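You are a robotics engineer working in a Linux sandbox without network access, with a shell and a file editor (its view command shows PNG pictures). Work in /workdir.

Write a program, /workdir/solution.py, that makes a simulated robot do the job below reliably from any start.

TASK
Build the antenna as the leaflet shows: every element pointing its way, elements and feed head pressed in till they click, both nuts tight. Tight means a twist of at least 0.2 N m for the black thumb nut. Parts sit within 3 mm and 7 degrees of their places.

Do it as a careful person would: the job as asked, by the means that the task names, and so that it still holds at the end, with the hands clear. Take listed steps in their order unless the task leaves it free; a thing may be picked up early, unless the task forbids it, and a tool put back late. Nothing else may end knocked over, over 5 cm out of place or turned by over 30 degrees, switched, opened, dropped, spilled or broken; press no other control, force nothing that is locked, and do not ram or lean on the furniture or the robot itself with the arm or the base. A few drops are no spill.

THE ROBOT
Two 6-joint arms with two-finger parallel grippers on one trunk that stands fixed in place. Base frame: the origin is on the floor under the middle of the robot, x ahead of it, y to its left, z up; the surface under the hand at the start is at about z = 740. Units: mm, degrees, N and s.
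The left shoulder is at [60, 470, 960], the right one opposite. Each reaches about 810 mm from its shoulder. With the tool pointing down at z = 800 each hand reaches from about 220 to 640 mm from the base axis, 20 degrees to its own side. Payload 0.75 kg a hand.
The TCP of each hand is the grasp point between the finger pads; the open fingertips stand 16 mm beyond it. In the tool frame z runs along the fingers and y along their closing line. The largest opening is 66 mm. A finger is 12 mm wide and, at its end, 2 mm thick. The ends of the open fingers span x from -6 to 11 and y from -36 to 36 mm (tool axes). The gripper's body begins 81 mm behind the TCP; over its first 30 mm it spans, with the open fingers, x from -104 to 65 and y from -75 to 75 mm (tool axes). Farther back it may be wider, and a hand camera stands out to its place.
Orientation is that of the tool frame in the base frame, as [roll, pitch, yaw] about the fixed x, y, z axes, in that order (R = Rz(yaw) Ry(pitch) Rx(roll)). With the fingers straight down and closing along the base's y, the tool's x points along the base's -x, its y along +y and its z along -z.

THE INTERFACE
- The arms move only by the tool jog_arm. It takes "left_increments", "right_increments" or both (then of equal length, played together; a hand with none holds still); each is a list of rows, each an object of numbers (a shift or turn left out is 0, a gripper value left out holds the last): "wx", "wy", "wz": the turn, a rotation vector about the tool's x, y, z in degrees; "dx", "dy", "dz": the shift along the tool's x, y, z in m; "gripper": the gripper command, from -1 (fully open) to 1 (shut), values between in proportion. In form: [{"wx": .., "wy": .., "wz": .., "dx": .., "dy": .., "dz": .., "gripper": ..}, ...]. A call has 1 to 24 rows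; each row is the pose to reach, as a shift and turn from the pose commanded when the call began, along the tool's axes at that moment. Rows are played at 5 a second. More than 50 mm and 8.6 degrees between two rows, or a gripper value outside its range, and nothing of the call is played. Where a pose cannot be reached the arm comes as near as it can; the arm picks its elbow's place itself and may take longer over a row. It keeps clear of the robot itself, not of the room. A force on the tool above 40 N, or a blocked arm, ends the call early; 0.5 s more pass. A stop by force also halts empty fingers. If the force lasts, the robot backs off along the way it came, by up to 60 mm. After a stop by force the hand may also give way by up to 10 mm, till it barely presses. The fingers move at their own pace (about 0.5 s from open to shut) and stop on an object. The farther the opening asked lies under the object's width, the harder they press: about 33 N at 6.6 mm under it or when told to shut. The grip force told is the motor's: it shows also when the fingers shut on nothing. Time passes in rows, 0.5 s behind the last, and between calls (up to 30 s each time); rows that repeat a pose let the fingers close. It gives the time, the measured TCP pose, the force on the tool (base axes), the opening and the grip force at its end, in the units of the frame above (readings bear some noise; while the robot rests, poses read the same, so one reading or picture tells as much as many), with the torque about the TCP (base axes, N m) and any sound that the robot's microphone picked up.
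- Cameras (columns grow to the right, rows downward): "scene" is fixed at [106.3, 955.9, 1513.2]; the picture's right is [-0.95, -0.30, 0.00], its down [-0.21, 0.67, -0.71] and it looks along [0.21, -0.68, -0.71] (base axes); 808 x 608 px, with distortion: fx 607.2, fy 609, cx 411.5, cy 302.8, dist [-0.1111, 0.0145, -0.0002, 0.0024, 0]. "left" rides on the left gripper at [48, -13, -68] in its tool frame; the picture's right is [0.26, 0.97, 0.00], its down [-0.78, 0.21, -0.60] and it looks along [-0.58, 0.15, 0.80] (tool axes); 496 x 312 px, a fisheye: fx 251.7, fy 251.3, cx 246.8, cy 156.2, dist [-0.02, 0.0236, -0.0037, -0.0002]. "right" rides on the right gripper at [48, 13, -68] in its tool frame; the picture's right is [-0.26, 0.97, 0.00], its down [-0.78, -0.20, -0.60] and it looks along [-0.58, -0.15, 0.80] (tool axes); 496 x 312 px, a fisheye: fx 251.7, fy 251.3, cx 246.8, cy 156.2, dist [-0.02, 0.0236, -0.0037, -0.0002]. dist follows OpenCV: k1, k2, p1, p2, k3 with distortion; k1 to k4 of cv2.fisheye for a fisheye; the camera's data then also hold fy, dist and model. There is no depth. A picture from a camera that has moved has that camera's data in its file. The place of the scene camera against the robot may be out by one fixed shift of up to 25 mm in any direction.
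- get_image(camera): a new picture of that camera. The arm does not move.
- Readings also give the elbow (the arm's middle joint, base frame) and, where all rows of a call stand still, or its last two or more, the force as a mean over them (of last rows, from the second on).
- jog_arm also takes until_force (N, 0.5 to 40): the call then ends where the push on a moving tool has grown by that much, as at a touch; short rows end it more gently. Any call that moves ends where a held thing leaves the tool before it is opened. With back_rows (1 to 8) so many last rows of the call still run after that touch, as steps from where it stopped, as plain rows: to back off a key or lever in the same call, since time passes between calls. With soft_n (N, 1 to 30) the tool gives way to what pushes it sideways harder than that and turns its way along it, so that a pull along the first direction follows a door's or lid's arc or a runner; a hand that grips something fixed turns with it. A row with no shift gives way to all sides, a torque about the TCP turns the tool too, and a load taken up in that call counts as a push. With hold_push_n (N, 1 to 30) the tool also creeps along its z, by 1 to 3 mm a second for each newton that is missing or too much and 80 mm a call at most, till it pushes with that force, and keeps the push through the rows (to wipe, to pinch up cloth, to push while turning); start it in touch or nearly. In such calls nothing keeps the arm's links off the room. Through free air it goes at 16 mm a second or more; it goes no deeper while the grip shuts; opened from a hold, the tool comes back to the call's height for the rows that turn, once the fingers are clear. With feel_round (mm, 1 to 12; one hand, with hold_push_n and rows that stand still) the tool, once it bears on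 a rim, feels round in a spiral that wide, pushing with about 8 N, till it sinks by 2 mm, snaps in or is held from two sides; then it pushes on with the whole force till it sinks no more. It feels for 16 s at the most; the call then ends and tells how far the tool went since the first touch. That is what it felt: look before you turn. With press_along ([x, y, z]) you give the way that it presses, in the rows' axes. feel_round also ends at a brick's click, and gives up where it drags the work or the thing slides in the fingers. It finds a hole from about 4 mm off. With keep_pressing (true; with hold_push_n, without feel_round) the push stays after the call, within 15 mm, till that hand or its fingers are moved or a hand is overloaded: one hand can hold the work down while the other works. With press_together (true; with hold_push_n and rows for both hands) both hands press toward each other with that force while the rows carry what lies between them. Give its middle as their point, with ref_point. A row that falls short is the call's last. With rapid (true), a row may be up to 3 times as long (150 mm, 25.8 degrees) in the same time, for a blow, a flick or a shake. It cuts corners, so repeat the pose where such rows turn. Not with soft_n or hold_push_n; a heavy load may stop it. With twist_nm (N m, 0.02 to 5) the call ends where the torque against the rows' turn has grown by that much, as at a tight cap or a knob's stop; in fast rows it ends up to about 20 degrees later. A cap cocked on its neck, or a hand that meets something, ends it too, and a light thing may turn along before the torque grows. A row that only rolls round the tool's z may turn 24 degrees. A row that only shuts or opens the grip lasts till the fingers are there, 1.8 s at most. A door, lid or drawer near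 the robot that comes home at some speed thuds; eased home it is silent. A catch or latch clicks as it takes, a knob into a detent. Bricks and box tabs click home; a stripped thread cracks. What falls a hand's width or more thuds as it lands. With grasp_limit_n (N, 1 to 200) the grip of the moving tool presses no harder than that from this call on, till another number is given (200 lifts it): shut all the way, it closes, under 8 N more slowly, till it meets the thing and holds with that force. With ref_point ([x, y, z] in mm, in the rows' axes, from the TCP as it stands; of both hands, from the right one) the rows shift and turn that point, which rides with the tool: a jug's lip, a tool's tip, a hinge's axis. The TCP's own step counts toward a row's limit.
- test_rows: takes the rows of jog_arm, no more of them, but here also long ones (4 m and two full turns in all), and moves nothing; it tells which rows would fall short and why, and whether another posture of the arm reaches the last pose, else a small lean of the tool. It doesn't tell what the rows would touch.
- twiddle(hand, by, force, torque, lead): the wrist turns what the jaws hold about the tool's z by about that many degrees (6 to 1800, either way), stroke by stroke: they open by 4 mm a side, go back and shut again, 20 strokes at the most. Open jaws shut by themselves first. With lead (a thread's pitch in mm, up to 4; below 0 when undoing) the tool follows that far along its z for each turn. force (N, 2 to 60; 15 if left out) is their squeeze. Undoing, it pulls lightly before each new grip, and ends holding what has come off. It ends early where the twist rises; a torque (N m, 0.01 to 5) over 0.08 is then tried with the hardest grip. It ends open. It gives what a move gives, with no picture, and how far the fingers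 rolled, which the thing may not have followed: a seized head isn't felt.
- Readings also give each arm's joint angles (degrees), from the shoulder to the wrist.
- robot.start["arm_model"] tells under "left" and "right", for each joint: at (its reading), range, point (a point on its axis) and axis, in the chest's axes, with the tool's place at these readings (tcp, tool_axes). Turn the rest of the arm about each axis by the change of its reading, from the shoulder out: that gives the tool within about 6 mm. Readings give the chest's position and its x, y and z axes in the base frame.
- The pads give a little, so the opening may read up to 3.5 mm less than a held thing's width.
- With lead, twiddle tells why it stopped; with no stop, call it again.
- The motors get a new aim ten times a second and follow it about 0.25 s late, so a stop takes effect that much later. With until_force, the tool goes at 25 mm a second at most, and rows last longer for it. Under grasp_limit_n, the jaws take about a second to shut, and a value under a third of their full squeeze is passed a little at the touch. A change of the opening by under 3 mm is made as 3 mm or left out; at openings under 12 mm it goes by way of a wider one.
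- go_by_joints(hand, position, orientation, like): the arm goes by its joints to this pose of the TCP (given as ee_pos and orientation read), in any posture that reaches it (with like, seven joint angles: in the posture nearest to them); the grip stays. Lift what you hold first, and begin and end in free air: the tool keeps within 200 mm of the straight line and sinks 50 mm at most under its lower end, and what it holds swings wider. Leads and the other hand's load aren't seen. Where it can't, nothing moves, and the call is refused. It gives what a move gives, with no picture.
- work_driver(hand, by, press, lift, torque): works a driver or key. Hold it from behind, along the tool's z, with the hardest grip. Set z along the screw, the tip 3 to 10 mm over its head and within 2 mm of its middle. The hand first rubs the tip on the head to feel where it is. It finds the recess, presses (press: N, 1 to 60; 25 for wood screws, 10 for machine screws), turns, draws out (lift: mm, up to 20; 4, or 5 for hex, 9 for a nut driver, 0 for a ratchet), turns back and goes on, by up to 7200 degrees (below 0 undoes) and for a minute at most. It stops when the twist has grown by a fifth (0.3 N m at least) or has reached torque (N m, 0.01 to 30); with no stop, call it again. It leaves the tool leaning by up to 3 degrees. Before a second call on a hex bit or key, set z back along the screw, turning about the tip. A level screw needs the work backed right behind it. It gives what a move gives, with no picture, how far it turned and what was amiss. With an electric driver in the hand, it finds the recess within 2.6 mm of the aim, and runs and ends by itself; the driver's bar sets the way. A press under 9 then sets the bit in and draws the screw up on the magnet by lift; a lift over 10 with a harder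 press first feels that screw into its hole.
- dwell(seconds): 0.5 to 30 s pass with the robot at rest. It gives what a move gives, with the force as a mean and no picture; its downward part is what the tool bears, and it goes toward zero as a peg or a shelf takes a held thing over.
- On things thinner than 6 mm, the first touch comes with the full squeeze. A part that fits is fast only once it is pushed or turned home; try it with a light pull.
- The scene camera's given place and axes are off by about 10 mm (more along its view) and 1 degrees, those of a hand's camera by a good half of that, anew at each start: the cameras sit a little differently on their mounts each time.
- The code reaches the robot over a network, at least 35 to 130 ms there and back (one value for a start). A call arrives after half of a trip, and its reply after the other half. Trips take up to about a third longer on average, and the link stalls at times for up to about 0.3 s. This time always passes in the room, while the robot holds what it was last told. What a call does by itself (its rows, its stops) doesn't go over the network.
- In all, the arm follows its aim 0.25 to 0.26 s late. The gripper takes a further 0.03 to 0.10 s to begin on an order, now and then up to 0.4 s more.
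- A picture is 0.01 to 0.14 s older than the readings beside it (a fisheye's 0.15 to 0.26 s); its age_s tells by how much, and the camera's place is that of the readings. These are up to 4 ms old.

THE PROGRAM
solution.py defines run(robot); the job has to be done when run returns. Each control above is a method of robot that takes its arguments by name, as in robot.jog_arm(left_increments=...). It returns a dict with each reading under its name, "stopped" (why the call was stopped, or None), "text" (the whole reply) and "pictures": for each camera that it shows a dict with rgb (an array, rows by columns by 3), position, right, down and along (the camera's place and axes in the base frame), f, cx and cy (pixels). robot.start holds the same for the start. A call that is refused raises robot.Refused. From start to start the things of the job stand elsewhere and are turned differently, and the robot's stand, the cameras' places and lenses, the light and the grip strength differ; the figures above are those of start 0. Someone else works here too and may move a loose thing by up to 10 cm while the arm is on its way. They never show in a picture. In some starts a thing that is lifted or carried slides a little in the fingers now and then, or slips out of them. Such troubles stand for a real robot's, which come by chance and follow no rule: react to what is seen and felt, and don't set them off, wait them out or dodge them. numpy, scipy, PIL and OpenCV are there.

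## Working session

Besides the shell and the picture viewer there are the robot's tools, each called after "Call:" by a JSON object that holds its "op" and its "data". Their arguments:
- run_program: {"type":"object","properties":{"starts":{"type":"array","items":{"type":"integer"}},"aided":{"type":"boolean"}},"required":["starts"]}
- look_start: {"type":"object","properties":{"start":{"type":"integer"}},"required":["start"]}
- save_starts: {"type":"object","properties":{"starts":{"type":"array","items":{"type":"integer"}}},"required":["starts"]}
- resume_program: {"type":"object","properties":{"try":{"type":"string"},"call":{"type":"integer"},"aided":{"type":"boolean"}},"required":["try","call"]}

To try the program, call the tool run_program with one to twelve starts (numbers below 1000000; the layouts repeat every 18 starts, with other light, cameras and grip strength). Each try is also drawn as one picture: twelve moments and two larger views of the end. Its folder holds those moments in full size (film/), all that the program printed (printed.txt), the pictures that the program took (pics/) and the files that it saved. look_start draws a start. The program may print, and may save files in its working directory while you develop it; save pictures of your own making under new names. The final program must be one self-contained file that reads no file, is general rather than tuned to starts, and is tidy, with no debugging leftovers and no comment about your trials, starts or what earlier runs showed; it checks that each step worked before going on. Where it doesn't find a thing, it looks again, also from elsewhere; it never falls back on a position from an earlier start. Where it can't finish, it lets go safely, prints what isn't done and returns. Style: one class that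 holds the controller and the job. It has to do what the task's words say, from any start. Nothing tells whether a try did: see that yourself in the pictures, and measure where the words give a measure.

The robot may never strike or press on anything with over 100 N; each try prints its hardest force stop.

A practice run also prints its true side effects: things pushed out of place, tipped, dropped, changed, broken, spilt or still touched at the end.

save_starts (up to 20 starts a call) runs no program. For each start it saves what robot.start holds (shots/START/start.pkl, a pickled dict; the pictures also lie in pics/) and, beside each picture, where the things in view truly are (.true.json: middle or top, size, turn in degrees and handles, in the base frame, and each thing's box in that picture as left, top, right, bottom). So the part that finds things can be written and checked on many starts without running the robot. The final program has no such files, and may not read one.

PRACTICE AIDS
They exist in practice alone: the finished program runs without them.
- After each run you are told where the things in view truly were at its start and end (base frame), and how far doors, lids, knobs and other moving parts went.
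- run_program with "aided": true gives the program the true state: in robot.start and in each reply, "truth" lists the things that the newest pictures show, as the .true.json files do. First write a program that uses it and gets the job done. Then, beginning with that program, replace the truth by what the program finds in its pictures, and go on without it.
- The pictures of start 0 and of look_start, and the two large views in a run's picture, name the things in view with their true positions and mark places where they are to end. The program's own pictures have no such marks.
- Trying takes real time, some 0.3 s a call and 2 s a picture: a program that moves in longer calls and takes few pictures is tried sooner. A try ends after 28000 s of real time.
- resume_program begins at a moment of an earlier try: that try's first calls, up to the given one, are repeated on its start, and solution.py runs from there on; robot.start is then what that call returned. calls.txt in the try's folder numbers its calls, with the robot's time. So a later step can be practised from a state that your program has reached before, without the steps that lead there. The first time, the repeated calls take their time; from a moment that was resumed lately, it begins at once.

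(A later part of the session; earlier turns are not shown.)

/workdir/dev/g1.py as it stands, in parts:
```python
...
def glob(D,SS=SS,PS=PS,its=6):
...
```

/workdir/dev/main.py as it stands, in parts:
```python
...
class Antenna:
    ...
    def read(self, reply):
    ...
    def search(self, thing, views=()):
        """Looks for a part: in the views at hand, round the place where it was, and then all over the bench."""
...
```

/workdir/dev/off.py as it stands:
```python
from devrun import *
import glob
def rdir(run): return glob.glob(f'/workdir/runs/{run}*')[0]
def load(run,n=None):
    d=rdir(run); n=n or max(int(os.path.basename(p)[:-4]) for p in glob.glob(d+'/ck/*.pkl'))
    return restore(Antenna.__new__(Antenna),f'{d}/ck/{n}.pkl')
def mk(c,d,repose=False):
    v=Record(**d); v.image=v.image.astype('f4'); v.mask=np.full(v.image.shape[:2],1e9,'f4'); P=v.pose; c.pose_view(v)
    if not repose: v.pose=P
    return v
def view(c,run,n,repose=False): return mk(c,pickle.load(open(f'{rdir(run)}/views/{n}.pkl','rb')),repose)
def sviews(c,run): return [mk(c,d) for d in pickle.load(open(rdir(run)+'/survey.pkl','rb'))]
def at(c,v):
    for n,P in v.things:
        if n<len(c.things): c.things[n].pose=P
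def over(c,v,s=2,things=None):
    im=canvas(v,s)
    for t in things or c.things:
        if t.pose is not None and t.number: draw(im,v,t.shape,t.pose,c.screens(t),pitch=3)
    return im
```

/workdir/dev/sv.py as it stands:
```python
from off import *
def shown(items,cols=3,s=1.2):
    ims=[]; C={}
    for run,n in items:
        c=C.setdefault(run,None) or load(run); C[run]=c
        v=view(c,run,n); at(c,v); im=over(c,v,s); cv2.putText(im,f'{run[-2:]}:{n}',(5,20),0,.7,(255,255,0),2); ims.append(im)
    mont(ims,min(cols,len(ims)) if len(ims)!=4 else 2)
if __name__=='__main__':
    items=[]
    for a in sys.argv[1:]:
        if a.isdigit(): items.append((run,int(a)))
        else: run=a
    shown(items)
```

```bash
cd /workdir/runs; cat */notes.txt | grep "#[0-9]* jog_arm" | sed 's/[-0-9.]\+/N/g' | cut -c1-230 | sort | uniq -c | sort -rn | head -40
```

```text
    136    #N jog_arm hold_p=N feel_r=N the left went: [N, N, N] | stopped in row N (left hand): sank
    135    #N jog_arm stops so far: N, the hardest at N N
     94    #N jog_arm hold_p=N feel_r=N the left went: [N, N, N] | heard: snap | stopped in row N (left hand): sank
     81    #N jog_arm twist_=N hold_p=N stopped in row N (left hand): the torque grew by the amount asked
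     80    #N jog_arm twist_=N 
     79    #N jog_arm until_=N heard: snap
     70    #N jog_arm hold_p=N feel_r=N the left went: [N, N, N]
     47    #N jog_arm grasp_=N 
     24    #N jog_arm stopped in row N (left hand): the force on the tool passed its limit at N N (the readings are from after the stop)
     20    #N jog_arm hold_p=N 
     18    #N jog_arm hold_p=N feel_r=N the right went: [N, N, N] | stopped in row N (right hand): sank
     16    #N jog_arm twist_=N stopped in row N (left hand): the torque grew by the amount asked
     16    #N jog_arm twist_=N hold_p=N stops so far: N, the hardest at N N
     15    #N jog_arm stopped in row N (left hand): the arm was blocked (hand on something outside)
     13    #N jog_arm heard: pop
     12    #N jog_arm hold_p=N heard: snap
     11    #N jog_arm stopped in row N (left hand): the held thing left the tool
      8    #N jog_arm hold_p=N stopped in row N (left hand): the force on the tool passed its limit at N N (the readings are from after the stop)
      5    #N jog_arm stopped in row N (left hand): the arm was blocked
      5    #N jog_arm hold_p=N feel_r=N the right went: [N, N, N]
      3    #N jog_arm heard: snap
      2    #N jog_arm stopped in row N (right hand): the held thing left the tool
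      2    #N jog_arm hold_p=N feel_r=N the right went: [N, N, N] | heard: snap | stopped in row N (right hand): sank
      2    #N jog_arm heard: pop | stopped in row N (left hand): the force on the tool passed its limit at N N (the readings are from after the stop)
      1    #N jog_arm {'hold_push_n': N, 'press_along': [N, N, N], 'feel_round': N} left joints allow a turn about the tool's z of: [N, N] | the left tool went since the first touch: [N, N, N] | heard: snap | stopped in row N (left hand):
      1    #N jog_arm twist_=N stopped in row N (left hand): the held thing left the tool
      1    #N jog_arm twist_=N hold_p=N stops so far: N, the hardest at N N | stopped in row N (left hand): the torque grew by the amount asked
      1    #N jog_arm stops so far: N, the hardest at N N | stopped in row N (left hand): the force on the tool passed its limit at N N (the readings are from after the stop)
      1    #N jog_arm stopped in row N (right hand): the force on the tool passed its limit at N N (the readings are from after the stop)
      1    #N jog_arm left hand out of reach, approached as far as the arm can: row N (row N: the arm would meet the robot's body; short by N mm and N degrees)
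      1    #N jog_arm hold_p=N feel_r=N the right went: [N, N, N] | stops so far: N, the hardest at N N | stopped in row N (right hand): sank
      1    #N jog_arm heard: thud | stopped in row N (right hand): the held thing left the tool
      1    #N jog_arm heard: thud
      1    #N jog_arm heard: snap | stopped in row N (left hand): the held thing left the tool
      1    #N jog_arm heard: pop | stopped in row N (left hand): the arm was blocked
```

```bash
cd /workdir/runs; grep -c "fell short" */notes.txt | grep -v ":0"; ls -d 035*
```

```text
030_start0/notes.txt:1
030_start3/notes.txt:2
035_start38/notes.txt:6
035_start42/notes.txt:5
035_start43/notes.txt:2
035_start45/notes.txt:9
035_start47/notes.txt:3
035_start48/notes.txt:6
035_start51/notes.txt:4
035_start52/notes.txt:1
035_start38
035_start42
035_start43
035_start45
035_start46
035_start47
035_start48
035_start49
035_start50
035_start51
035_start52
035_start53
```

```bash
cd /workdir/runs; grep -n -B2 -A3 "out of reach" */notes.txt | cut -c1-330; grep -n -B3 -A2 "fell short" 030_start0/notes.txt 030_start3/notes.txt | cut -c1-260
```

```text
033_start23/notes.txt-154- #602 route many upper boom16 5.6 l w20 p[0.0, -174.0, -16.0] z[0.0, 0.0, -1.0] y[1.0, 0.0, 0.0] 
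033_start23/notes.txt-155-  v100 confirm True [0.5, -0.1, 0.2, 0.1, 0.0, -0.0] head 8.0 flat 0.86/290 free 0.86 last 0.86/290
033_start23/notes.txt:156:   #607 jog_arm left hand out of reach, approached as far as the arm can: row 7 (row 7: the arm would meet the robot's body; short by 3.0 mm and 1.0 degrees)
033_start23/notes.txt-157-  v101 confirm True [-0.2, -0.2, -0.3, -0.1, -0.0, 0.0] head 7.7 flat 0.83/684 free 0.83 last 0.82/397
033_start23/notes.txt-158-  #613 grip left 19.3 moved [-0.2, 0.2, 0.1, 0.0, -0.1, -0.0]
033_start23/notes.txt-159- #614 route many upper boom16 0.0 l w20 p[0.0, -174.5, -16.0] z[-0.0, 0.0, -1.0] y[1.0, 0.0, 0.0] 
030_start0/notes.txt-204-   press [0.2, -0.1, 60.8, 0.2, 0.3, 134.9] -> [0.1, -0.3, 40.9, -0.7, 0.6, 134.9] False 18.2
030_start0/notes.txt-205-   #711 jog_arm hold_p=9 feel_r=3 the left went: [-0.4, -0.1, -1.1]
030_start0/notes.txt-206-   press [-0.5, 0.8, 40.5, -0.2, -0.1, 134.9] -> [0.1, -0.0, -0.9, -2.0, 0.6, 135.3] False 18.2
030_start0/notes.txt:207:!! the left arm was stopped: it fell short
030_start0/notes.txt-208- #714 route white spacer15 2.1 l w20 p[0.0, 0.0, -4.0] z[0.0, 0.0, -1.0] y[-0.5, 0.9, 0.0] 
030_start0/notes.txt-209-  v103 confirm True [0.3, -0.3, 1.4, 0.3, -1.6, 0.0] head 70.5 flat 0.96/27 free 0.97 last 0.96/27
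--
030_start3/notes.txt-167-   press [0.4, -0.4, -1.8, 1.6, 5.7, 0.0] -> [-4.9, 4.2, -1.6, 2.7, 8.1, -0.6] False 16.8
030_start3/notes.txt-168-   #624 jog_arm hold_p=30 
030_start3/notes.txt-169-   press [-5.3, 4.6, -4.5, -0.3, -5.6, -0.7] -> [-5.9, 4.8, -4.5, -0.1, -5.2, -0.2] False 16.8
030_start3/notes.txt:170:!! the left arm was stopped: it fell short
030_start3/notes.txt:171:!! the left arm was stopped: it fell short
030_start3/notes.txt-172- #626 route purple element13 3.1 l w18 p[5.4, -0.2, -0.0] z[-0.65, 0.01, -0.76] y[0.0, 1.0, -0.0] 
030_start3/notes.txt-173-  v90 load False [9.0, -0.3, 14.8, 1.4, 55.0, -0.6] sc 0.74/81 n7
```

```bash
cd /workdir/dev; cat > ld2.py <<'E'
import re,glob,sys,numpy as np
for f in sorted(glob.glob(f'/workdir/runs/{sys.argv[1]}_*/notes.txt')):
    L=open(f).read().split('\n'); part=''
    for i,l in enumerate(L):
        m=re.search(r'route (\w+ [a-z ]+\d+)',l)
        if m: part=m[1]
        m=re.search(r'v(\d+) load (\w+) (\[.*\]) sc ([\d.]+)/(\d+)( ex)?',l)
        if m and 'feed' not in part:
            d=np.array(eval(m[3])); a=max(np.linalg.norm(d[:3])/(3 if m[2]=='own' else 6),np.linalg.norm(d[3:])/(5 if m[2]=='own' else 12))
            if float(m[4])<=.55 or a>=1:
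                ex=next((x for x in L[i+1:i+4] if 'examine' in x),'')
                e=re.search(r'examine (\[.*?\]).*best ([\d./]+)',ex)
                print(f.split('/')[-2][-2:],m[1],part[:9],m[2],'a%.2f'%a,m[4],m[5],m[6] or '',(e[1].replace(' ',''),e[2]) if e else '')
E
python3 ld2.py 035
```

```text
38 51 yellow el other a0.21 0.52 94  ('[0.6,5.0,3.2,-0.2,0.3,-0.7]', '0.57/205')
38 56 yellow el own a0.00 0.00 24  ('[-4.4,-1.7,-3.2,2.5,-0.9,-0.1]', '0.73/178')
38 59 yellow el own a1.11 0.69 18  ex 
38 111 red eleme other a0.33 0.28 60  ('[-1.5,0.5,-0.9,0.2,0.1,-0.4]', '0.71/198')
38 114 red eleme other a0.39 0.29 59  ex 
38 115 red eleme other a0.67 0.50 131  ex 
38 121 orange el own a0.05 0.46 43  ('[-1.9,1.0,-3.5,0.4,-0.7,-0.1]', '0.71/233')
38 136 green ele other a0.80 0.22 76  ('[2.8,-0.9,1.7,1.9,0.6,0.8]', '0.71/190')
42 120 red eleme own a0.00 0.42 25  ('[1.4,-0.2,1.9,1.4,-0.2,-0.0]', '0.73/149')
42 123 red eleme own a0.17 0.54 27  ex 
42 157 purple el own a0.10 0.49 26  ('[0.4,-0.8,-2.3,-1.4,0.9,-0.1]', '0.69/179')
42 161 purple el own a0.08 0.55 28  
43 50 yellow el other a0.31 0.16 79  ('[7.5,53.1,-0.1,-0.9,-0.7,-52.0]', '0.50/181')
43 54 yellow el own a1.04 0.48 33  ('[-1.8,-0.2,-7.2,-1.0,-3.7,0.0]', '0.61/186')
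43 76 green ele own a0.11 0.04 23  
43 79 green ele own a0.07 0.01 23  
43 86 green ele own a0.14 0.39 27  ('[-1.5,-0.5,-1.3,0.5,5.8,-0.0]', '0.68/190')
43 90 green ele own a0.05 0.54 26  ('[0.1,0.1,0.2,-0.2,-0.0,-0.1]', '0.64/191')
43 94 green ele own a0.05 0.52 25  ('[-0.2,-0.2,-0.1,-1.2,0.2,-0.2]', '0.67/190')
43 98 green ele own a0.00 0.54 24  ('[-0.2,-0.5,0.0,0.7,0.1,0.0]', '0.73/188')
43 101 green ele own a0.11 0.54 23  ex 
43 102 green ele own a0.08 0.46 23  ex 
43 106 blue elem other a0.23 0.10 69  ('[9.4,27.7,-0.7,-1.1,-0.3,-39.2]', '0.61/189')
46 103 orange el other a0.15 0.50 111  ('[0.1,3.7,0.3,2.7,1.0,-0.5]', '0.68/237')
46 107 orange el other a0.57 0.48 64  ('[-4.9,-4.9,1.1,-0.4,0.9,1.6]', '0.53/212')
47 89 blue elem other a0.13 0.42 129  ex 
47 92 blue elem own a0.43 0.04 50  
47 93 blue elem own a0.07 0.04 63  ('[0.9,-1.0,13.4,-0.8,-18.8,-0.3]', '0.44/124')
47 96 blue elem other a0.28 0.43 117  ex 
47 97 blue elem other a0.09 0.17 131  ex 
47 98 blue elem other a0.09 0.15 133  ex 
47 99 blue elem other a0.22 0.13 127  ex 
47 100 blue elem other a0.05 0.18 129  ex 
48 35 red eleme own a0.03 0.50 31  ('[-0.6,0.5,-2.4,-0.8,1.2,0.5]', '0.75/229')
48 48 yellow el other a0.24 0.53 97  ('[-1.0,1.6,1.3,-0.5,-0.3,1.3]', '0.66/225')
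48 51 yellow el other a0.11 0.55 100  ex 
48 58 green ele other a0.25 0.47 96  ('[-0.9,0.2,1.6,-1.6,0.0,0.2]', '0.67/204')
48 61 green ele other a0.20 0.48 102  ex 
48 63 green ele own a0.27 0.25 27  ('[-0.3,-0.1,-2.8,-0.4,-0.7,-0.0]', '0.73/189')
48 66 green ele own a0.40 0.54 26  ex 
48 67 green ele own a0.07 0.55 26  ex 
48 138 orange el other a0.44 0.50 143  ('[-1.1,0.6,1.2,-0.8,0.1,0.0]', '0.65/250')
48 168 purple el other a0.25 0.43 82  ('[3.1,2.5,-2.6,2.4,-0.7,-0.6]', '0.75/146')
50 97 black nut own a0.23 0.54 72  ('[-0.5,-0.2,0.7,0.1,-0.3,-0.1]', '0.77/54')
50 130 yellow el other a0.17 0.16 119  ex 
50 131 yellow el other a0.12 0.08 82  ex 
50 132 yellow el other a0.21 0.05 81  ex 
50 133 yellow el other a0.38 0.39 106  ex 
50 134 yellow el other a0.05 0.17 143  ex 
50 135 yellow el other a0.26 0.22 158  ex 
50 136 yellow el other a0.27 0.48 118  ex 
50 137 yellow el other a0.14 0.40 104  ex 
50 138 yellow el other a0.27 0.19 154  ex 
50 139 yellow el other a0.55 0.26 141  ('[2.4,-1.1,1.8,0.6,-8.6,-5.1]', '0.61/233')
50 151 green ele own a0.09 0.51 52  ('[-0.3,0.6,-0.3,0.4,1.9,-0.0]', '0.57/187')
50 154 green ele own a0.23 0.55 57  ex 
51 66 green ele own a0.03 0.55 25  
51 67 green ele own a0.88 0.10 28  
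51 70 green ele own a0.03 0.07 23  
51 73 green ele own a0.05 0.06 23  ('[1.9,0.7,8.9,-1.9,3.1,-0.1]', '0.40/143')
51 76 green ele other a0.43 0.29 119  ex 
51 79 green ele own a0.02 0.26 42  ('[3.5,0.4,-0.1,-2.7,-41.7,1.1]', '0.72/129')
51 98 green ele own a0.20 0.05 38  
51 101 green ele own a1.13 0.61 21  ('[-6.3,-1.2,-1.7,0.9,64.2,0.6]', '0.77/202')
```

```bash
cd /workdir/runs; awk '/v12[4-9] |v13[0-9] /{f=1} f{print} /v141 /{exit}' 035_start50/notes.txt | cut -c1-250 | head -60
```

```text
  v124 load own [-0.1, 0.0, 0.1, 0.0, 0.0, -0.0] sc 0.70/49 
   site [-0.3, -0.1, 0.5, 0.1, -0.0, 0.1] sc 0.84/362
   #1049 jog_arm hold_p=12 feel_r=3 the left went: [-2.2, 2.5, -12.8] | stopped in row 5 (left hand): sank
   feel [-0.2, -0.4, 16.6, -0.1, -0.1, 0.1] -> [0.9, 0.4, 0.9, -0.4, -0.4, -0.1] False 16.8
   #1050 jog_arm until_=38 heard: snap
   press held calls 1 [-0.8 -0.5 -0.8] SNAP [0,-1,12]
  v125 inspect [-0.0, -0.4, 0.3, 0.1, 0.1, 0.0] sc 0.71/146
== ck 1056 step 12 orange element t=2144 real=2558 cpu=166 view=125
 #1056 route yellow element7 46.0 r w28 p[2.1, 2.1, -6.0] z[0.71, 0.71, -0.0] y[0.0, -0.0, -1.0] l w18 p[0.0, 0.0, 0.0] z[-0.71, 0.0, -0.71] y[0.0, 1.0, 0.0] ASKEW
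  v126 confirm True [-1.3, -0.4, 0.0, -0.0, -0.3, 0.9] head 0.0 flat 0.91/115 free 0.92 last 0.91/115
  v127 confirm True [0.4, 1.7, -0.8, -0.0, -0.3, -0.7] head -0.4 flat 0.88/228 free 0.88 last 0.88/115
  #1069 grip right 29.9 moved [0.4, -0.4, 0.2, 0.2, -0.2, -0.1]
  v129 examine [-5.1, 3.0, -0.3, -3.0, 2.3, -16.5] firm False merits [-46, -40, -53, -24, -30, -23] best 0.36/186 29
 #1080 route yellow element7 28.2 r w28 p[6.7, 1.9, -5.4] z[0.48, 0.88, 0.07] y[0.0, 0.1, -1.0] l w8 p[42.0, -2.1, 7.7] z[0.0, -0.26, 0.97] y[0.0, 1.0, 0.3] r w8 p[70.0, 8.0, -0.0] z[0.0, 1.0, -0.0] y[0.0, 0.0, 1.0] l w18 p[0.0, 0.0, -3.0] z[0.0, 0.0
  v130 load other [-0.9, 0.4, -0.2, -0.5, 0.2, 0.6] sc 0.16/119 ex
!! the left hand missed the yellow element
 #1093 route yellow element7 28.2 r w28 p[6.7, 1.9, -5.4] z[0.48, 0.88, 0.07] y[0.0, 0.1, -1.0] l w8 p[70.0, 0.0, -8.0] z[0.0, 0.0, -1.0] y[0.0, 1.0, 0.0] r w8 p[42.0, -7.7, 2.1] z[0.0, -0.97, 0.26] y[0.0, 0.3, 1.0] l w18 p[0.0, 0.0, -3.0] z[0.0, 0.0
  v131 load other [0.2, -0.1, 0.0, 0.6, -0.4, 1.3] sc 0.08/82 ex
!! the left hand missed the yellow element
 #1107 route yellow element7 28.4 r w28 p[6.7, 1.9, -5.4] z[0.48, 0.88, 0.07] y[0.0, 0.1, -1.0] l w8 p[70.0, -4.0, 6.9] z[0.0, -0.5, 0.87] y[0.0, -0.9, -0.5] r w8 p[42.0, 7.7, 2.1] z[0.0, 0.97, 0.26] y[0.0, 0.3, -1.0] l w18 p[0.0, 0.0, -3.0] z[0.0, 0
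  v132 load other [0.3, 0.3, 0.2, -1.9, 1.1, -1.3] sc 0.05/81 ex
!! the left hand missed the yellow element
 #1125 route yellow element7 28.4 r w28 p[6.7, 1.9, -5.4] z[0.48, 0.88, 0.07] y[0.0, 0.1, -1.0] l w8 p[42.0, 0.0, -8.0] z[0.0, 0.0, -1.0] y[0.0, -1.0, 0.0] r w8 p[70.0, 7.7, 2.1] z[0.0, 0.97, 0.26] y[0.0, -0.3, 1.0] l w18 p[0.0, 0.0, -3.0] z[0.0, 0.0
  v133 load other [1.9, -1.2, -0.4, -0.3, 0.2, -0.7] sc 0.39/106 ex
!! the left hand missed the yellow element
 #1138 route yellow element7 31.4 r w28 p[4.8, 3.2, -4.9] z[0.47, 0.88, 0.07] y[0.0, 0.1, -1.0] l w8 p[70.0, 0.0, -8.0] z[0.0, 0.0, -1.0] y[0.0, -1.0, 0.0] r w8 p[42.0, -7.7, 2.1] z[0.0, -0.97, 0.26] y[0.0, 0.3, 1.0] l w18 p[0.0, 0.0, -3.0] z[0.0, 0.
  v134 load other [0.0, 0.3, 0.0, -0.4, 0.2, -0.0] sc 0.17/143 ex
!! the left hand missed the yellow element
 #1156 route yellow element7 31.6 r w28 p[4.8, 3.2, -4.9] z[0.47, 0.88, 0.07] y[0.0, 0.1, -1.0] l w8 p[70.0, -4.0, 6.9] z[0.0, -0.5, 0.87] y[0.0, 0.9, 0.5] r w8 p[42.0, 7.7, 2.1] z[0.0, 0.97, 0.26] y[0.0, 0.3, -1.0] l w18 p[0.0, 0.0, -3.0] z[0.0, 0.0
  v135 load other [0.2, 1.1, 1.1, -1.2, 0.8, -2.0] sc 0.22/158 ex
!! the left hand missed the yellow element
 #1169 route yellow element7 31.6 r w28 p[4.8, 3.2, -4.9] z[0.47, 0.88, 0.07] y[0.0, 0.1, -1.0] l w8 p[42.0, 0.0, -8.0] z[0.0, 0.0, -1.0] y[0.0, 1.0, 0.0] r w8 p[70.0, 7.7, 2.1] z[0.0, 0.97, 0.26] y[0.0, -0.3, 1.0] l w18 p[0.0, 0.0, -3.0] z[0.0, 0.0,
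  v136 load other [1.3, 0.1, 0.0, -1.5, 0.6, 2.8] sc 0.48/118 ex
   settle False 4 [ 0.2  0.7 -0.3] [-0.1, -0.1, -0.1]
     trace [-50.  30.  82. -20.  50. -71.] [0.4, 1.0, 1.0] [-0.8, 0.1, -1.3] [-0.8, 0.2, -1.3] [-1.0, 0.3, -0.8] [0.2, 0.7, -0.3]
     tracej [0.04, 0.03, -0.39, 0.13, 0.59, -0.56] [-0.15, 0.05, 0.09, 0.02, -0.18, -0.12] [-0.14, 0.04, 0.12, 0.01, -0.19, -0.1] [-0.1, 0.04, 0.02, -0.09, 0.07, 0.04] [0.0, 0.0, 0.0, 0.0, 0.0, 0.0]
!! the left hand missed the yellow element
 #1185 route yellow element7 29.9 r w28 p[3.7, 3.0, -4.8] z[0.51, 0.86, 0.1] y[0.0, 0.1, -1.0] l w8 p[50.8, 0.0, -5.6] z[-0.5, 0.0, -0.87] y[0.0, 1.0, 0.0] r w8 p[31.0, 7.7, 2.1] z[0.0, 0.97, 0.26] y[0.0, -0.3, 1.0] l w18 p[0.0, 0.0, -3.0] z[0.0, 0.0
  v137 load other [0.6, 0.6, 0.1, -0.1, -0.1, 1.1] sc 0.40/104 ex
!! the left hand missed the yellow element
 #1196 route yellow element7 26.9 r w28 p[3.2, 2.4, -5.0] z[0.52, 0.85, 0.1] y[0.0, 0.1, -1.0] l w8 p[31.0, -4.0, 6.9] z[0.0, -0.5, 0.87] y[0.0, -0.9, -0.5] r w8 p[70.0, 7.7, 2.1] z[0.0, 0.97, 0.26] y[0.0, 0.3, -1.0] l w18 p[0.0, 0.0, -3.0] z[0.0, 0.
  v138 load other [0.9, 1.0, 0.9, -1.7, 1.0, 0.4] sc 0.19/154 ex
  #1212 grip left 6.4 moved [-0.5, -1.7, -0.8, 0.2, -0.1, -0.8]
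 #1215 route yellow element7 17.9 l w8 p[32.1, -3.7, 6.3] z[-0.0, -0.5, 0.87] y[0.0, -0.9, -0.5] r w8 p[70.0, 7.7, 2.1] z[0.0, 0.97, 0.26] y[0.0, 0.3, -1.0] l w18 p[0.0, 0.0, -3.0] z[0.0, 0.0, -1.0] y[0.0, -1.0, 0.0] 
  v139 load other [0.1, 1.4, 1.3, 6.4, 1.5, 0.8] sc 0.26/141 
  v141 examine [2.4, -1.1, 1.8, 0.6, -8.6, -5.1] firm False merits [-38, -30, -23, 37, 9, 16] best 0.61/233 29
```

```bash
cd /workdir/runs; awk '/v48 /{f=1} f{print} /v58 /{exit}' 035_start43/notes.txt | cut -c1-220 | head -40;  echo; awk '/v104 /{f=1} f{print} /v110 /{exit}' 035_start43/notes.txt | cut -c1-220 | head -20
```

```text
  v48 confirm True [0.6, -0.8, 0.0, 0.0, -0.2, -0.0] head 0.2 flat 0.89/139 free 0.91 last 0.89/139
  v49 confirm True [0.1, -0.6, -0.2, 0.0, 0.1, 0.1] head 0.6 flat 0.85/294 free 0.85 last 0.84/155
  #261 grip right 6.4 moved [0.6, -0.2, 0.2, -0.1, 0.2, 0.0]
 #262 route yellow element6 8.3 r w8 p[40.4, 3.4, -0.0] z[-0.26, 0.97, -0.0] y[0.0, 0.0, 1.0] l w18 p[0.0, 0.0, -3.0] z[0.0, 0.0, -1.0] y[0.0, -1.0, 0.0] 
  v50 load other [0.7, -1.7, -0.0, 0.3, 0.1, 2.7] sc 0.16/79 
  v52 examine [7.5, 53.1, -0.1, -0.9, -0.7, -52.0] firm False merits [-82, -79, -81, 5, 3, 3] best 0.50/181 29
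 #278 route yellow element6 8.0 r w8 p[59.4, -4.6, -1.0] z[-0.92, 0.39, 0.02] y[0.0, -0.0, 1.0] l w18 p[0.0, 0.0, -3.0] z[0.0, 0.0, -1.0] y[0.0, -1.0, 0.0] 
  v53 load other [0.5, -0.3, 3.2, 1.4, 3.1, 2.1] sc 0.57/87 ex
  #288 grip left 17.7 moved [0.5, -0.4, 0.8, -0.0, -0.0, -0.0]
 #292 route yellow element6 0.4 l w18 p[0.1, 0.0, -2.5] z[-0.0, -0.0, -1.0] y[0.0, -1.0, 0.0] 
  v54 load own [3.0, 0.1, -0.8, -0.0, 0.0, 0.1] sc 0.48/33 
  v56 examine [-1.8, -0.2, -7.2, -1.0, -3.7, 0.0] firm True merits [-12, -14, -15, 9, -14, -1] best 0.61/186 29
!! the yellow element has shifted in the left hand
 #306 route yellow element6 0.2 l w18 p[2.2, 0.1, 4.5] z[-0.07, 0.02, -1.0] y[-0.0, -1.0, -0.0] 
  v57 load own [0.1, 0.1, 0.3, 0.0, 0.0, 0.0] sc 0.78/27 ex
   site [-0.1, 0.2, 0.4, 0.1, -0.1, 0.1] sc 0.87/472
  v58 load own [0.3, 0.0, 0.2, 0.1, 0.0, 0.1] sc 0.73/28 

  v104 confirm True [0.3, 0.7, -0.4, 0.0, 0.2, -0.7] head -0.0 flat 0.86/103 free 0.86 last 0.86/103
  v105 confirm True [-0.3, -1.2, 0.4, -0.0, 0.1, 0.4] head 1.2 flat 0.84/248 free 0.84 last 0.85/145
  #642 grip left 6.4 moved [0.1, 0.5, 0.2, -0.2, 0.0, -0.1]
 #643 route blue element10 12.7 l w8 p[30.8, 5.4, -0.0] z[0.0, 1.0, -0.0] y[0.0, 0.0, 1.0] r w18 p[0.0, 0.0, 0.0] z[0.5, 0.0, -0.87] y[0.0, -1.0, 0.0] 
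  v106 load other [0.0, 1.4, 0.0, 0.2, -0.0, -1.3] sc 0.10/69 
  v108 examine [9.4, 27.7, -0.7, -1.1, -0.3, -39.2] firm False merits [-60, -55, -53, 31, 19, 29] best 0.61/189 29
 #660 route blue element10 12.7 l w8 p[30.7, -3.8, 0.3] z[-0.63, 0.78, 0.02] y[0.0, -0.0, 1.0] r w18 p[0.0, 0.0, 0.0] z[0.5, 0.0, -0.87] y[0.0, -1.0, 0.0] 
  v109 load other [0.6, -0.8, 0.3, 0.9, 0.8, 0.4] sc 0.59/71 ex
  #669 grip right 16.8 moved [0.4, -0.7, 0.9, 0.1, 0.0, -0.3]
 #673 route blue element10 2.8 r w18 p[-0.6, -0.0, 0.9] z[0.5, -0.0, -0.87] y[0.0, -1.0, 0.0] 
  v110 load own [-1.1, -0.0, -0.7, 0.0, -0.0, 0.1] sc 0.85/32 
```

```bash
cd /workdir; cat src/g_plan.py src/j_route.py
```

```text
# ---------------------------------------------------------------- planning: room, grasps and routes from hand to hand

SHUT = 0.
STANDOFF, HOVER = 40., 4.5
HOPELESS = 70.                              # the cost from which a way is not worth trying
BRUSH = -2.5                                # the room with which a hand may brush past a thing, for want of a better way
GAPE = 9.                                   # by how much the fingers open beyond what they are to take


@functools.lru_cache(maxsize=None)
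def hand_shape(side, width):
    """Fingers, rail, motor, camera and wrist; all but the fingers with some room to spare."""
    body = [box((-33, 25), (-78, 78), (-133, -84)), box((-111, -30), (-25, 25), (-163, -94)),
            box((33, 65), (-17 - 13 * side, 17 - 13 * side), (-111, -75)), box((-45, 45), (-36, 36), (-260, -125))]
    fingers = [finger_solid(k, width, (0, 53, 63, 80)) for k in (1, -1)]
    return make_shape([(corners, 'black') for corners in fingers + body], spacing=6.)


def clearance(shape, pose, points, limit=16.):
    """How far a shape at a pose keeps from the points, up to a limit."""
    local = (points - pose[:3, 3]) @ pose[:3, :3]
    local = local[((local > shape.bounds[:, 0].min(0) - limit) & (local < shape.bounds[:, 1].max(0) + limit)).all(1)]
    for planes, (low, high) in zip(shape.planes, shape.bounds):
        near = local[((local > low - limit) & (local < high + limit)).all(1)]
        limit = min(limit, (near @ planes[:, :3].T + planes[:, 3]).max(1).min(initial=limit))
        if limit < BRUSH:
            break
    return max(limit, -4.)


def headroom(shape, poses):
    """How far a shape keeps above the bench top."""
    return (poses[..., 2, :3] @ shape.corners.T).min(-1) + poses[..., 2, 3] - TABLE


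def crowding(room, least, enough):
    """The cost of having so little room."""
    return np.where(room < least, np.inf, 6 * np.clip((enough - room) / (enough - least), 0, 1) ** 2)


def brushing(room, least, enough):
    """The same where less room than the least will do as a last resort, as the soft arm gives way."""
    return crowding(np.maximum(room, least), least, enough) + 3 * crowding(room, BRUSH, least) + 8 * (room < least)


def body_room(side, poses, width):
    """How far a hand at these poses keeps from the zones round its base and shoulder that the robot will not enter."""
    finger = np.array([(0, 2, 0), (-10, 9, -21), (8, 9, -21), (-15, 17, -42), (13, 17, -42), (-28, 26, -66), (22, 28, -66)])
    finger = finger + [0, width / 2, 0]
    points = np.vstack([finger, finger * [1, -1, 1], box((-30, 22), (-70, 70), (-90, -130)),
                        box((-108, -70, 62), (0,), (-90,)), (-108, 0, -160)])
    room, near = np.full(poses.shape[:-2], 99.), (poses[..., 0, 3] < 380) & (poses[..., 2, 3] < 1000)
    x, y, z = np.moveaxis(apply(poses[near], points), -1, 0)
    room[near] = np.minimum(np.maximum(x - 176, z - 835), np.maximum(np.hypot(x - 60, y - 470 * side) - 104, z - 916)).min(-1)
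    return room


def strain(side, poses, width=OPEN):
    """The cost of having the fingertips at these poses, for the nearness of the joints' limits and of the robot itself."""
    return crowding(leeway(solve_joints(side, poses @ inv(TIP))), 2, 18) + crowding(body_room(side, poses, width), 4, 26)


def lean(poses):
    return angle_between(poses[..., :3, 2], (0, 0, -1))


def pinches(frames, width, pitches, depths, cost, firm=False, passing=False):
    """Grasps that close along the y of one of the frames. depths: how far the tips pass its origin, and what that costs.
    A firm grasp will do to mount the part, a passing one to hold it between two others."""
    rows = [(pose @ turn('y', pitch) @ turn('z', flip) @ move(z=depth), width, cost + extra + min(abs(pitch), 60) / 30,
             firm and abs(pitch) <= 45, passing and pitch % 30 == 0 and not extra)
            for pose, pitch, flip, (depth, extra) in itertools.product(frames, pitches, (0, 180), depths.items())]
    return np.array(rows, [('pose', float, (4, 4)), ('width', float), ('cost', float), ('firm', bool), ('passing', bool)])


def make_grasps(kind, shape):
    all_round, slanted = range(-180, 180, 15), range(-45, 46, 15)
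    if kind == 'element':
        end = shape.corners[:, 0].max()
        sets = [pinches([DOWN], 18, all_round, {3: 0, 0: 1, -2: 3}, 0, firm=True),
                pinches([move(z=-6) @ turn('x', 90) @ DOWN], 28, all_round, {3: 0}, 5)]
        for along, pitch in itertools.product((21, 31, 42, 54, 70, 90, 115, end - 6), slanted):
            if along < end - 4:
                corner, frames = 4.9 * abs(np.sin(np.radians(pitch))), move(along) @ turn('x', np.arange(0, 360, 15)) @ DOWN
                depths = {(past - corner) / np.cos(np.radians(pitch)): cost for past, cost in ((8, 0), (5, .3), (3.8, 1), (2.7, 2.5))}
                sets.append(pinches(frames, 8, [pitch], depths, 1 + abs(along - 42) / 20, passing=along <= 70))
    elif kind == 'feed head':
        sides = turn('z', np.array([0, 90])) @ DOWN
        sets = [pinches(sides, 22, all_round, {4: 0, 0: 1, -3: 2}, 0, firm=True, passing=True),
                pinches(move(z=-20) @ sides, 8, all_round, {3: 0}, 2, passing=True)]
    elif kind == 'upper boom':
        sets = [pinches([move(0, -174 - off, -10) @ turn('y', roll) @ turn('z', 90) @ DOWN], 20, slanted, {6: 0, 3: 1},
                        (off / 16) ** 2, firm=roll == 0 and abs(off) < 30, passing=abs(off) < 30)
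                for off in (0, -12, 12, -26, 26, -42, 42) for roll in (0, 90, 180, 270)]
    else:
        sides = move(z=1.5 * (kind == 'nut')) @ turn('z', np.arange(0, 180, 15)) @ DOWN
        ends = [sides] + [turn('x', 180) @ sides] * (kind == 'spacer')
        width = 2 * shape.corners[:, 0].max()
        sets = [pinches(np.concatenate(ends), width, slanted, {4: 0, 1: 1, -2: 3}, 0, firm=True, passing=True),
                pinches(sides, width, (-120, -105, -90, -75, -60, 60, 75, 90, 105, 120, 150, 180, -150), {4: 0, 1: 1}, 1)]
    return np.concatenate(sets)


def stances(thing, grasps):
    """For each grasp, the ways in which the open hand may stand: square to the part, or askew, so that the pads turn it."""
    yaws = {'element': (0, -20, 20, -40, 40, -60, 60), 'feed head': (0, -20, 20)}.get(thing.kind, (0,))
    yaw, pitch = np.array([(yaw, 0) for yaw in yaws] + [(0, 10)] * (thing.kind == 'upper boom')).T
    ways, square = np.repeat(grasps[:, None], len(yaw), 1), thing.pose @ grasps['pose'][:, None]
    ways['pose'] = inv(thing.pose) @ placed(turn('y', pitch) @ turn('z', yaw) @ square, square[..., :3, 3])
    ways['width'] = np.minimum(ways['width'] + abs(yaw) * (ways['width'] < 10) / 3 + (abs(yaw) + pitch) / 4, OPEN - GAPE)
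    ways['cost'] += 7 * (abs(yaw) + pitch > 0) + abs(yaw) / 8
    return ways


def attitudes(kind, shape):
    """The turns of a part that leave it the same, that leave it looking nearly the same, and in which it lies at rest."""
    quarters, spins, plain = np.arange(0, 360, 90), turn('z', np.arange(0, 360, 15)), np.eye(4)[None]
    if kind == 'element':
        rolls = turn('x', quarters)
        return plain, rolls, turn('y', np.degrees(4.3 / shape.corners[:, 0].max())) @ rolls[1:]
    if kind == 'upper boom':
        rolls = move(z=-10) @ turn('y', quarters) @ move(z=10)
        return plain, rolls, rolls
    if kind == 'feed head':
        faces = np.concatenate([turn('x', quarters), turn('y', quarters[1::2])])
        return turn('z', quarters), faces, faces[1:]
    ends = turn('x', quarters[::2])
    if kind == 'nut':
        return spins, ends, ends
    return np.concatenate([spins, spins @ ends[1]]), plain, np.concatenate([ends, turn('x', 90) @ spins[::2]])


def cheapest(costs, extra, patience=400):
    """The least sum of a cost and of extra(its index), which is worked out only where it matters; and that index."""
    best = np.inf, None
    for index in np.argsort(costs)[:patience]:
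        if not costs[index] < best[0] - .3:
            break
        best = min(best, (costs[index] + extra(index), index), key=lambda pair: pair[0])
    return best


def cheapest_chain(nodes, edges, check_node, check_edge, bound, patience=1500):
    """The cheapest way through layers of nodes with matrices of edges between them. The checks give further costs."""
    checked, best = set(), (bound, None)
    for _ in range(patience):
        totals, back = nodes[0], []
        for edge, node in zip(edges, nodes[1:]):
            sums = totals[:, None] + edge
            back.append(sums.argmin(0))
            totals = sums[back[-1], np.arange(len(node))] + node
        chain = [totals.argmin()]
        total = totals[chain[0]]
        if not total < best[0] - 1:
            break
        for pointers in back[::-1]:
            chain.insert(0, pointers[chain[0]])
        for item in [*enumerate(chain), *zip(itertools.count(), chain, chain[1:])]:
            if item not in checked and total < best[0]:
                checked.add(item)
                costs, check = (nodes, check_node) if len(item) == 2 else (edges, check_edge)
                extra = check(*item)
                costs[item[0]][item[1:]] += extra
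                total += extra
        if total < best[0]:
            best = total, chain
    return best


def meeting_poses(left, right):
    """Poses of a part at which two hands with these grasps might meet in front of the robot, and their costs."""
    x, y, z, yaw, pitch, roll = (axis.ravel() for axis in np.meshgrid(
        (350, 410), (0, 70), TABLE + np.array([150, 190]), (0, -30, 30), (0, 30), (0, -25, 25)))
    down = unit(left[:3, 2] + right[:3, 2])
    across = frame((left[:3, 3] + right[:3, 3]) / 2, down, np.cross(left[:3, 2], right[:3, 2]))
    poses = move(x, y, z) @ turn('z', yaw) @ turn('y', -pitch) @ turn('x', roll) @ turn('x', 180) @ inv(across)
    return poses, (x - 350) / 200 + (z - TABLE - 150) / 40 + (abs(yaw) + pitch + abs(roll)) / 100


def passing_costs(held, wanted):
    """A first estimate of the costs of passing a part from each of some grasps to each of others."""
    angle = angle_between(held[:, None, :3, 2], wanted[:, :3, 2])
    apart = norm(held[:, None, :3, 3] - wanted[:, :3, 3], axis=-1)
    crossed = abs(held[:, :3, 1] @ wanted[:, :3, 1].T) < .3
    return np.where((angle > 65) & (angle < 150) & ((apart > 14) | crossed), abs(angle - 100) / 30, np.inf)

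    # ------------------------------------------------------------ choosing how to hold a part

    def nearby(self, arm, thing, places):
        """The points of the surroundings that a hand can come near when it is at work on a part at some places."""
        points, places = self.surroundings(arm, thing, hands=False), places.reshape(-1, 4, 4)[:, :3, 3]
        reach = thing.shape.radius * 2 + 260
        return points[((points > places.min(0) - reach) & (points < places.max(0) + reach)).all(1)]

    @staticmethod
    def posture_costs(arm, widths, poses):
        """What speaks against having the hand, opened for these widths, at these poses; the things around aside."""
        costs = lean(poses) / 20
        for width in np.unique(widths):
            some, opening = np.broadcast_to(widths == width, costs.shape), round(width + GAPE)
            costs[some] += brushing(headroom(hand_shape(arm.side, opening), poses[some]), .5, 3)
            for back, up, weight in ((0, 0, 1), (STANDOFF, 0, .3), (0, STANDOFF, .3)):
                some = some & np.isfinite(costs)
                costs[some] += weight * strain(arm.side, move(z=up) @ poses[some] @ move(z=-back), opening)
        return costs

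    @staticmethod
    def misfit(arm, thing, grasp):
        """The cost of a part's being in the way of the hand that is to take it by a grasp."""
        return crowding(clearance(hand_shape(arm.side, round(grasp['width'] + 5)), grasp['pose'], thing.shape.cloud, 2), -.3, 1)

    @staticmethod
    def access(arm, grasp, pose, points):
        """The cost of the tightness of the open hand's way to a grasp of a part at a pose."""
        hand, room = hand_shape(arm.side, round(grasp['width'] + GAPE)), 7.
        for back in (0, 10, 24, STANDOFF):
            room = clearance(hand, pose @ grasp['pose'] @ move(z=-back), points, room) if room > BRUSH else room
        return float(brushing(room, 1, 7))

    @staticmethod
    def roofing(thing, pose, points):
        """The cost of a part's lying under something, so that it cannot be raised straight up."""
        above = points[points[:, 2] > apply(pose, thing.shape.corners)[:, 2].max() + 5]
        return 3. * any(clearance(thing.shape, move(z=height) @ pose, above, 4) < 4 for height in range(15, 125, 18))

    def taking(self, arm, thing, grasps):
        """The costs of picking a part up by each grasp, and a closer check of one: added cost and the open hand's stance."""
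        points, ways = self.nearby(arm, thing, thing.pose), stances(thing, grasps)
        costs = ways['cost'] + self.posture_costs(arm, ways['width'], thing.pose @ ways['pose'])
        costs += self.roofing(thing, thing.pose, points)

        @functools.lru_cache(None)
        def check(index):
            cost, way = cheapest(costs[index], lambda k: self.misfit(arm, thing, ways[index, k])
                                 + self.access(arm, ways[index, k], thing.pose, points))
            return cost - costs[index].min(), ways[index, way]
        return costs.min(1), check

    def reach_cost(self, thing):
        """The cost of the easiest way to pick a part up."""
        takes = [self.taking(arm, thing, thing.grasps) for arm in self.arms]
        return min(cheapest(costs, lambda index: check(index)[0])[0] for costs, check in takes)

    def setting(self, arm, thing, grasps, goals, usable):
        """The costs of setting a part at one of the goals by each grasp, and a closer check of one: added cost and goal."""
        points, costs = self.nearby(arm, thing, goals), np.full((len(grasps), len(goals)), np.inf)
        costs[usable] = self.posture_costs(arm, grasps['width'][usable, None], goals @ grasps['pose'][usable, None])
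        costs += .6 * (headroom(thing.shape, goals) - headroom(thing.shape, goals).min())

        @functools.lru_cache(None)
        def check(index):
            cost, goal = cheapest(costs[index], lambda k: self.access(arm, grasps[index], goals[k], points), 30)
            return cost - costs[index].min(), goal
        return costs.min(1), check

    def meeting(self, giver, thing, held, wanted, points):
        """The cost of passing a part from one grasp to another, and the part's best pose for that."""
        holds = [(giver, held), (self.other(giver), wanted)]
        hands = [hand_shape(arm.side, round(grasp['width'] + GAPE)) for arm, grasp in holds]
        giving = apply(held['pose'], hands[0].cloud)
        room = min(clearance(hands[1], wanted['pose'] @ move(z=-back), giving, 10) for back in (0, 20))
        cost = crowding(room, 3, 10) + self.misfit(holds[1][0], thing, wanted)
        if cost == np.inf:
            return cost, None
        poses, costs = meeting_poses(*[grasp['pose'] for _, grasp in holds[::giver.side]])
        for arm, grasp in holds:
            costs += strain(arm.side, poses @ grasp['pose']) + strain(arm.side, poses @ grasp['pose'] @ move(z=-STANDOFF)) / 2

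        def trouble(index):
            bodies = [(thing.shape, poses[index])] + [(hand, poses[index] @ grasp['pose']) for hand, (_, grasp) in zip(hands, holds)]
            return crowding(min(min(clearance(*body, points, 22), headroom(*body)) for body in bodies), 18, 22)
        extra, index = cheapest(costs, trouble, 40)
        return cost + extra, None if index is None else poses[index]

    def route(self, thing, goals, mounting=True):
        """The cheapest way of a part to one of the goals: its cost, its holds (arm, grasp) in turn,
        the open hand's stance for the first of them, and that goal."""
        holder, best = self.holder(thing), Record(cost=HOPELESS, holds=None)
        grasps = np.append(thing.grasps, holder.grasp) if holder else thing.grasps
        last = np.arange(len(grasps)) == len(grasps) - 1
        takes = {arm.name: (np.where(last & (arm is holder), 0, np.inf), lambda index: (0., None)) if holder
                 else self.taking(arm, thing, grasps) for arm in self.arms}
        usable = np.isfinite(np.minimum(takes['left'][0], takes['right'][0])) | (grasps['passing'] & bool(holder))
        usable = grasps['firm'] if mounting else usable
        sets = {arm.name: self.setting(arm, thing, grasps, goals, usable) for arm in self.arms}
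        points = self.surroundings(self.arms[0], thing, hands=False)
        points = points[points[:, 2] > TABLE + 30]
        for hops, first in itertools.product(range(4 if mounting else 2 if holder else 1), self.arms):
            arms = ([first, self.other(first)] * 2)[:hops + 1]
            costs = [takes[first.name][0]] + [np.where(last & bool(holder), np.inf, grasps['cost'] + 7)] * hops
            costs[-1] = costs[-1] + sets[arms[-1].name][0]
            costs[1:-1] = [np.where(grasps['passing'], cost, np.inf) for cost in costs[1:-1]]
            layers = [np.argsort(cost)[:min(500, np.isfinite(cost).sum())] for cost in costs]
            if not min(map(len, layers)):
                continue
            edges = [passing_costs(grasps['pose'][a], grasps['pose'][b]) for a, b in zip(layers, layers[1:])]

            def check_node(layer, node):
                index = layers[layer][node]
                return ((takes[first.name][1](index)[0] if layer == 0 else 0)
                        + (sets[arms[-1].name][1](index)[0] if layer == hops else 0))

            def check_edge(layer, a, b):
                return self.meeting(arms[layer], thing, grasps[layers[layer][a]], grasps[layers[layer + 1][b]], points)[0]

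            cost, chain = cheapest_chain([cost[layer] for cost, layer in zip(costs, layers)], edges, check_node, check_edge, best.cost)
            if chain:
                best = Record(cost=cost, holds=[(arm, grasps[layer[node]].copy()) for arm, layer, node in zip(arms, layers, chain)],
                              stance=takes[first.name][1](layers[0][chain[0]])[1],
                              goal=goals[sets[arms[-1].name][1](layers[-1][chain[-1]])[1]])
        return best
```

```bash
cd /workdir/dev; export OMP_NUM_THREADS=1 OPENBLAS_NUM_THREADS=1; python3 sv.py 035_start38 111 114 136 035_start50 128 129 035_start47 94 95 035_start48 168 035_start46 107 2>&1 | tail -3
```

```text
(no output)
```

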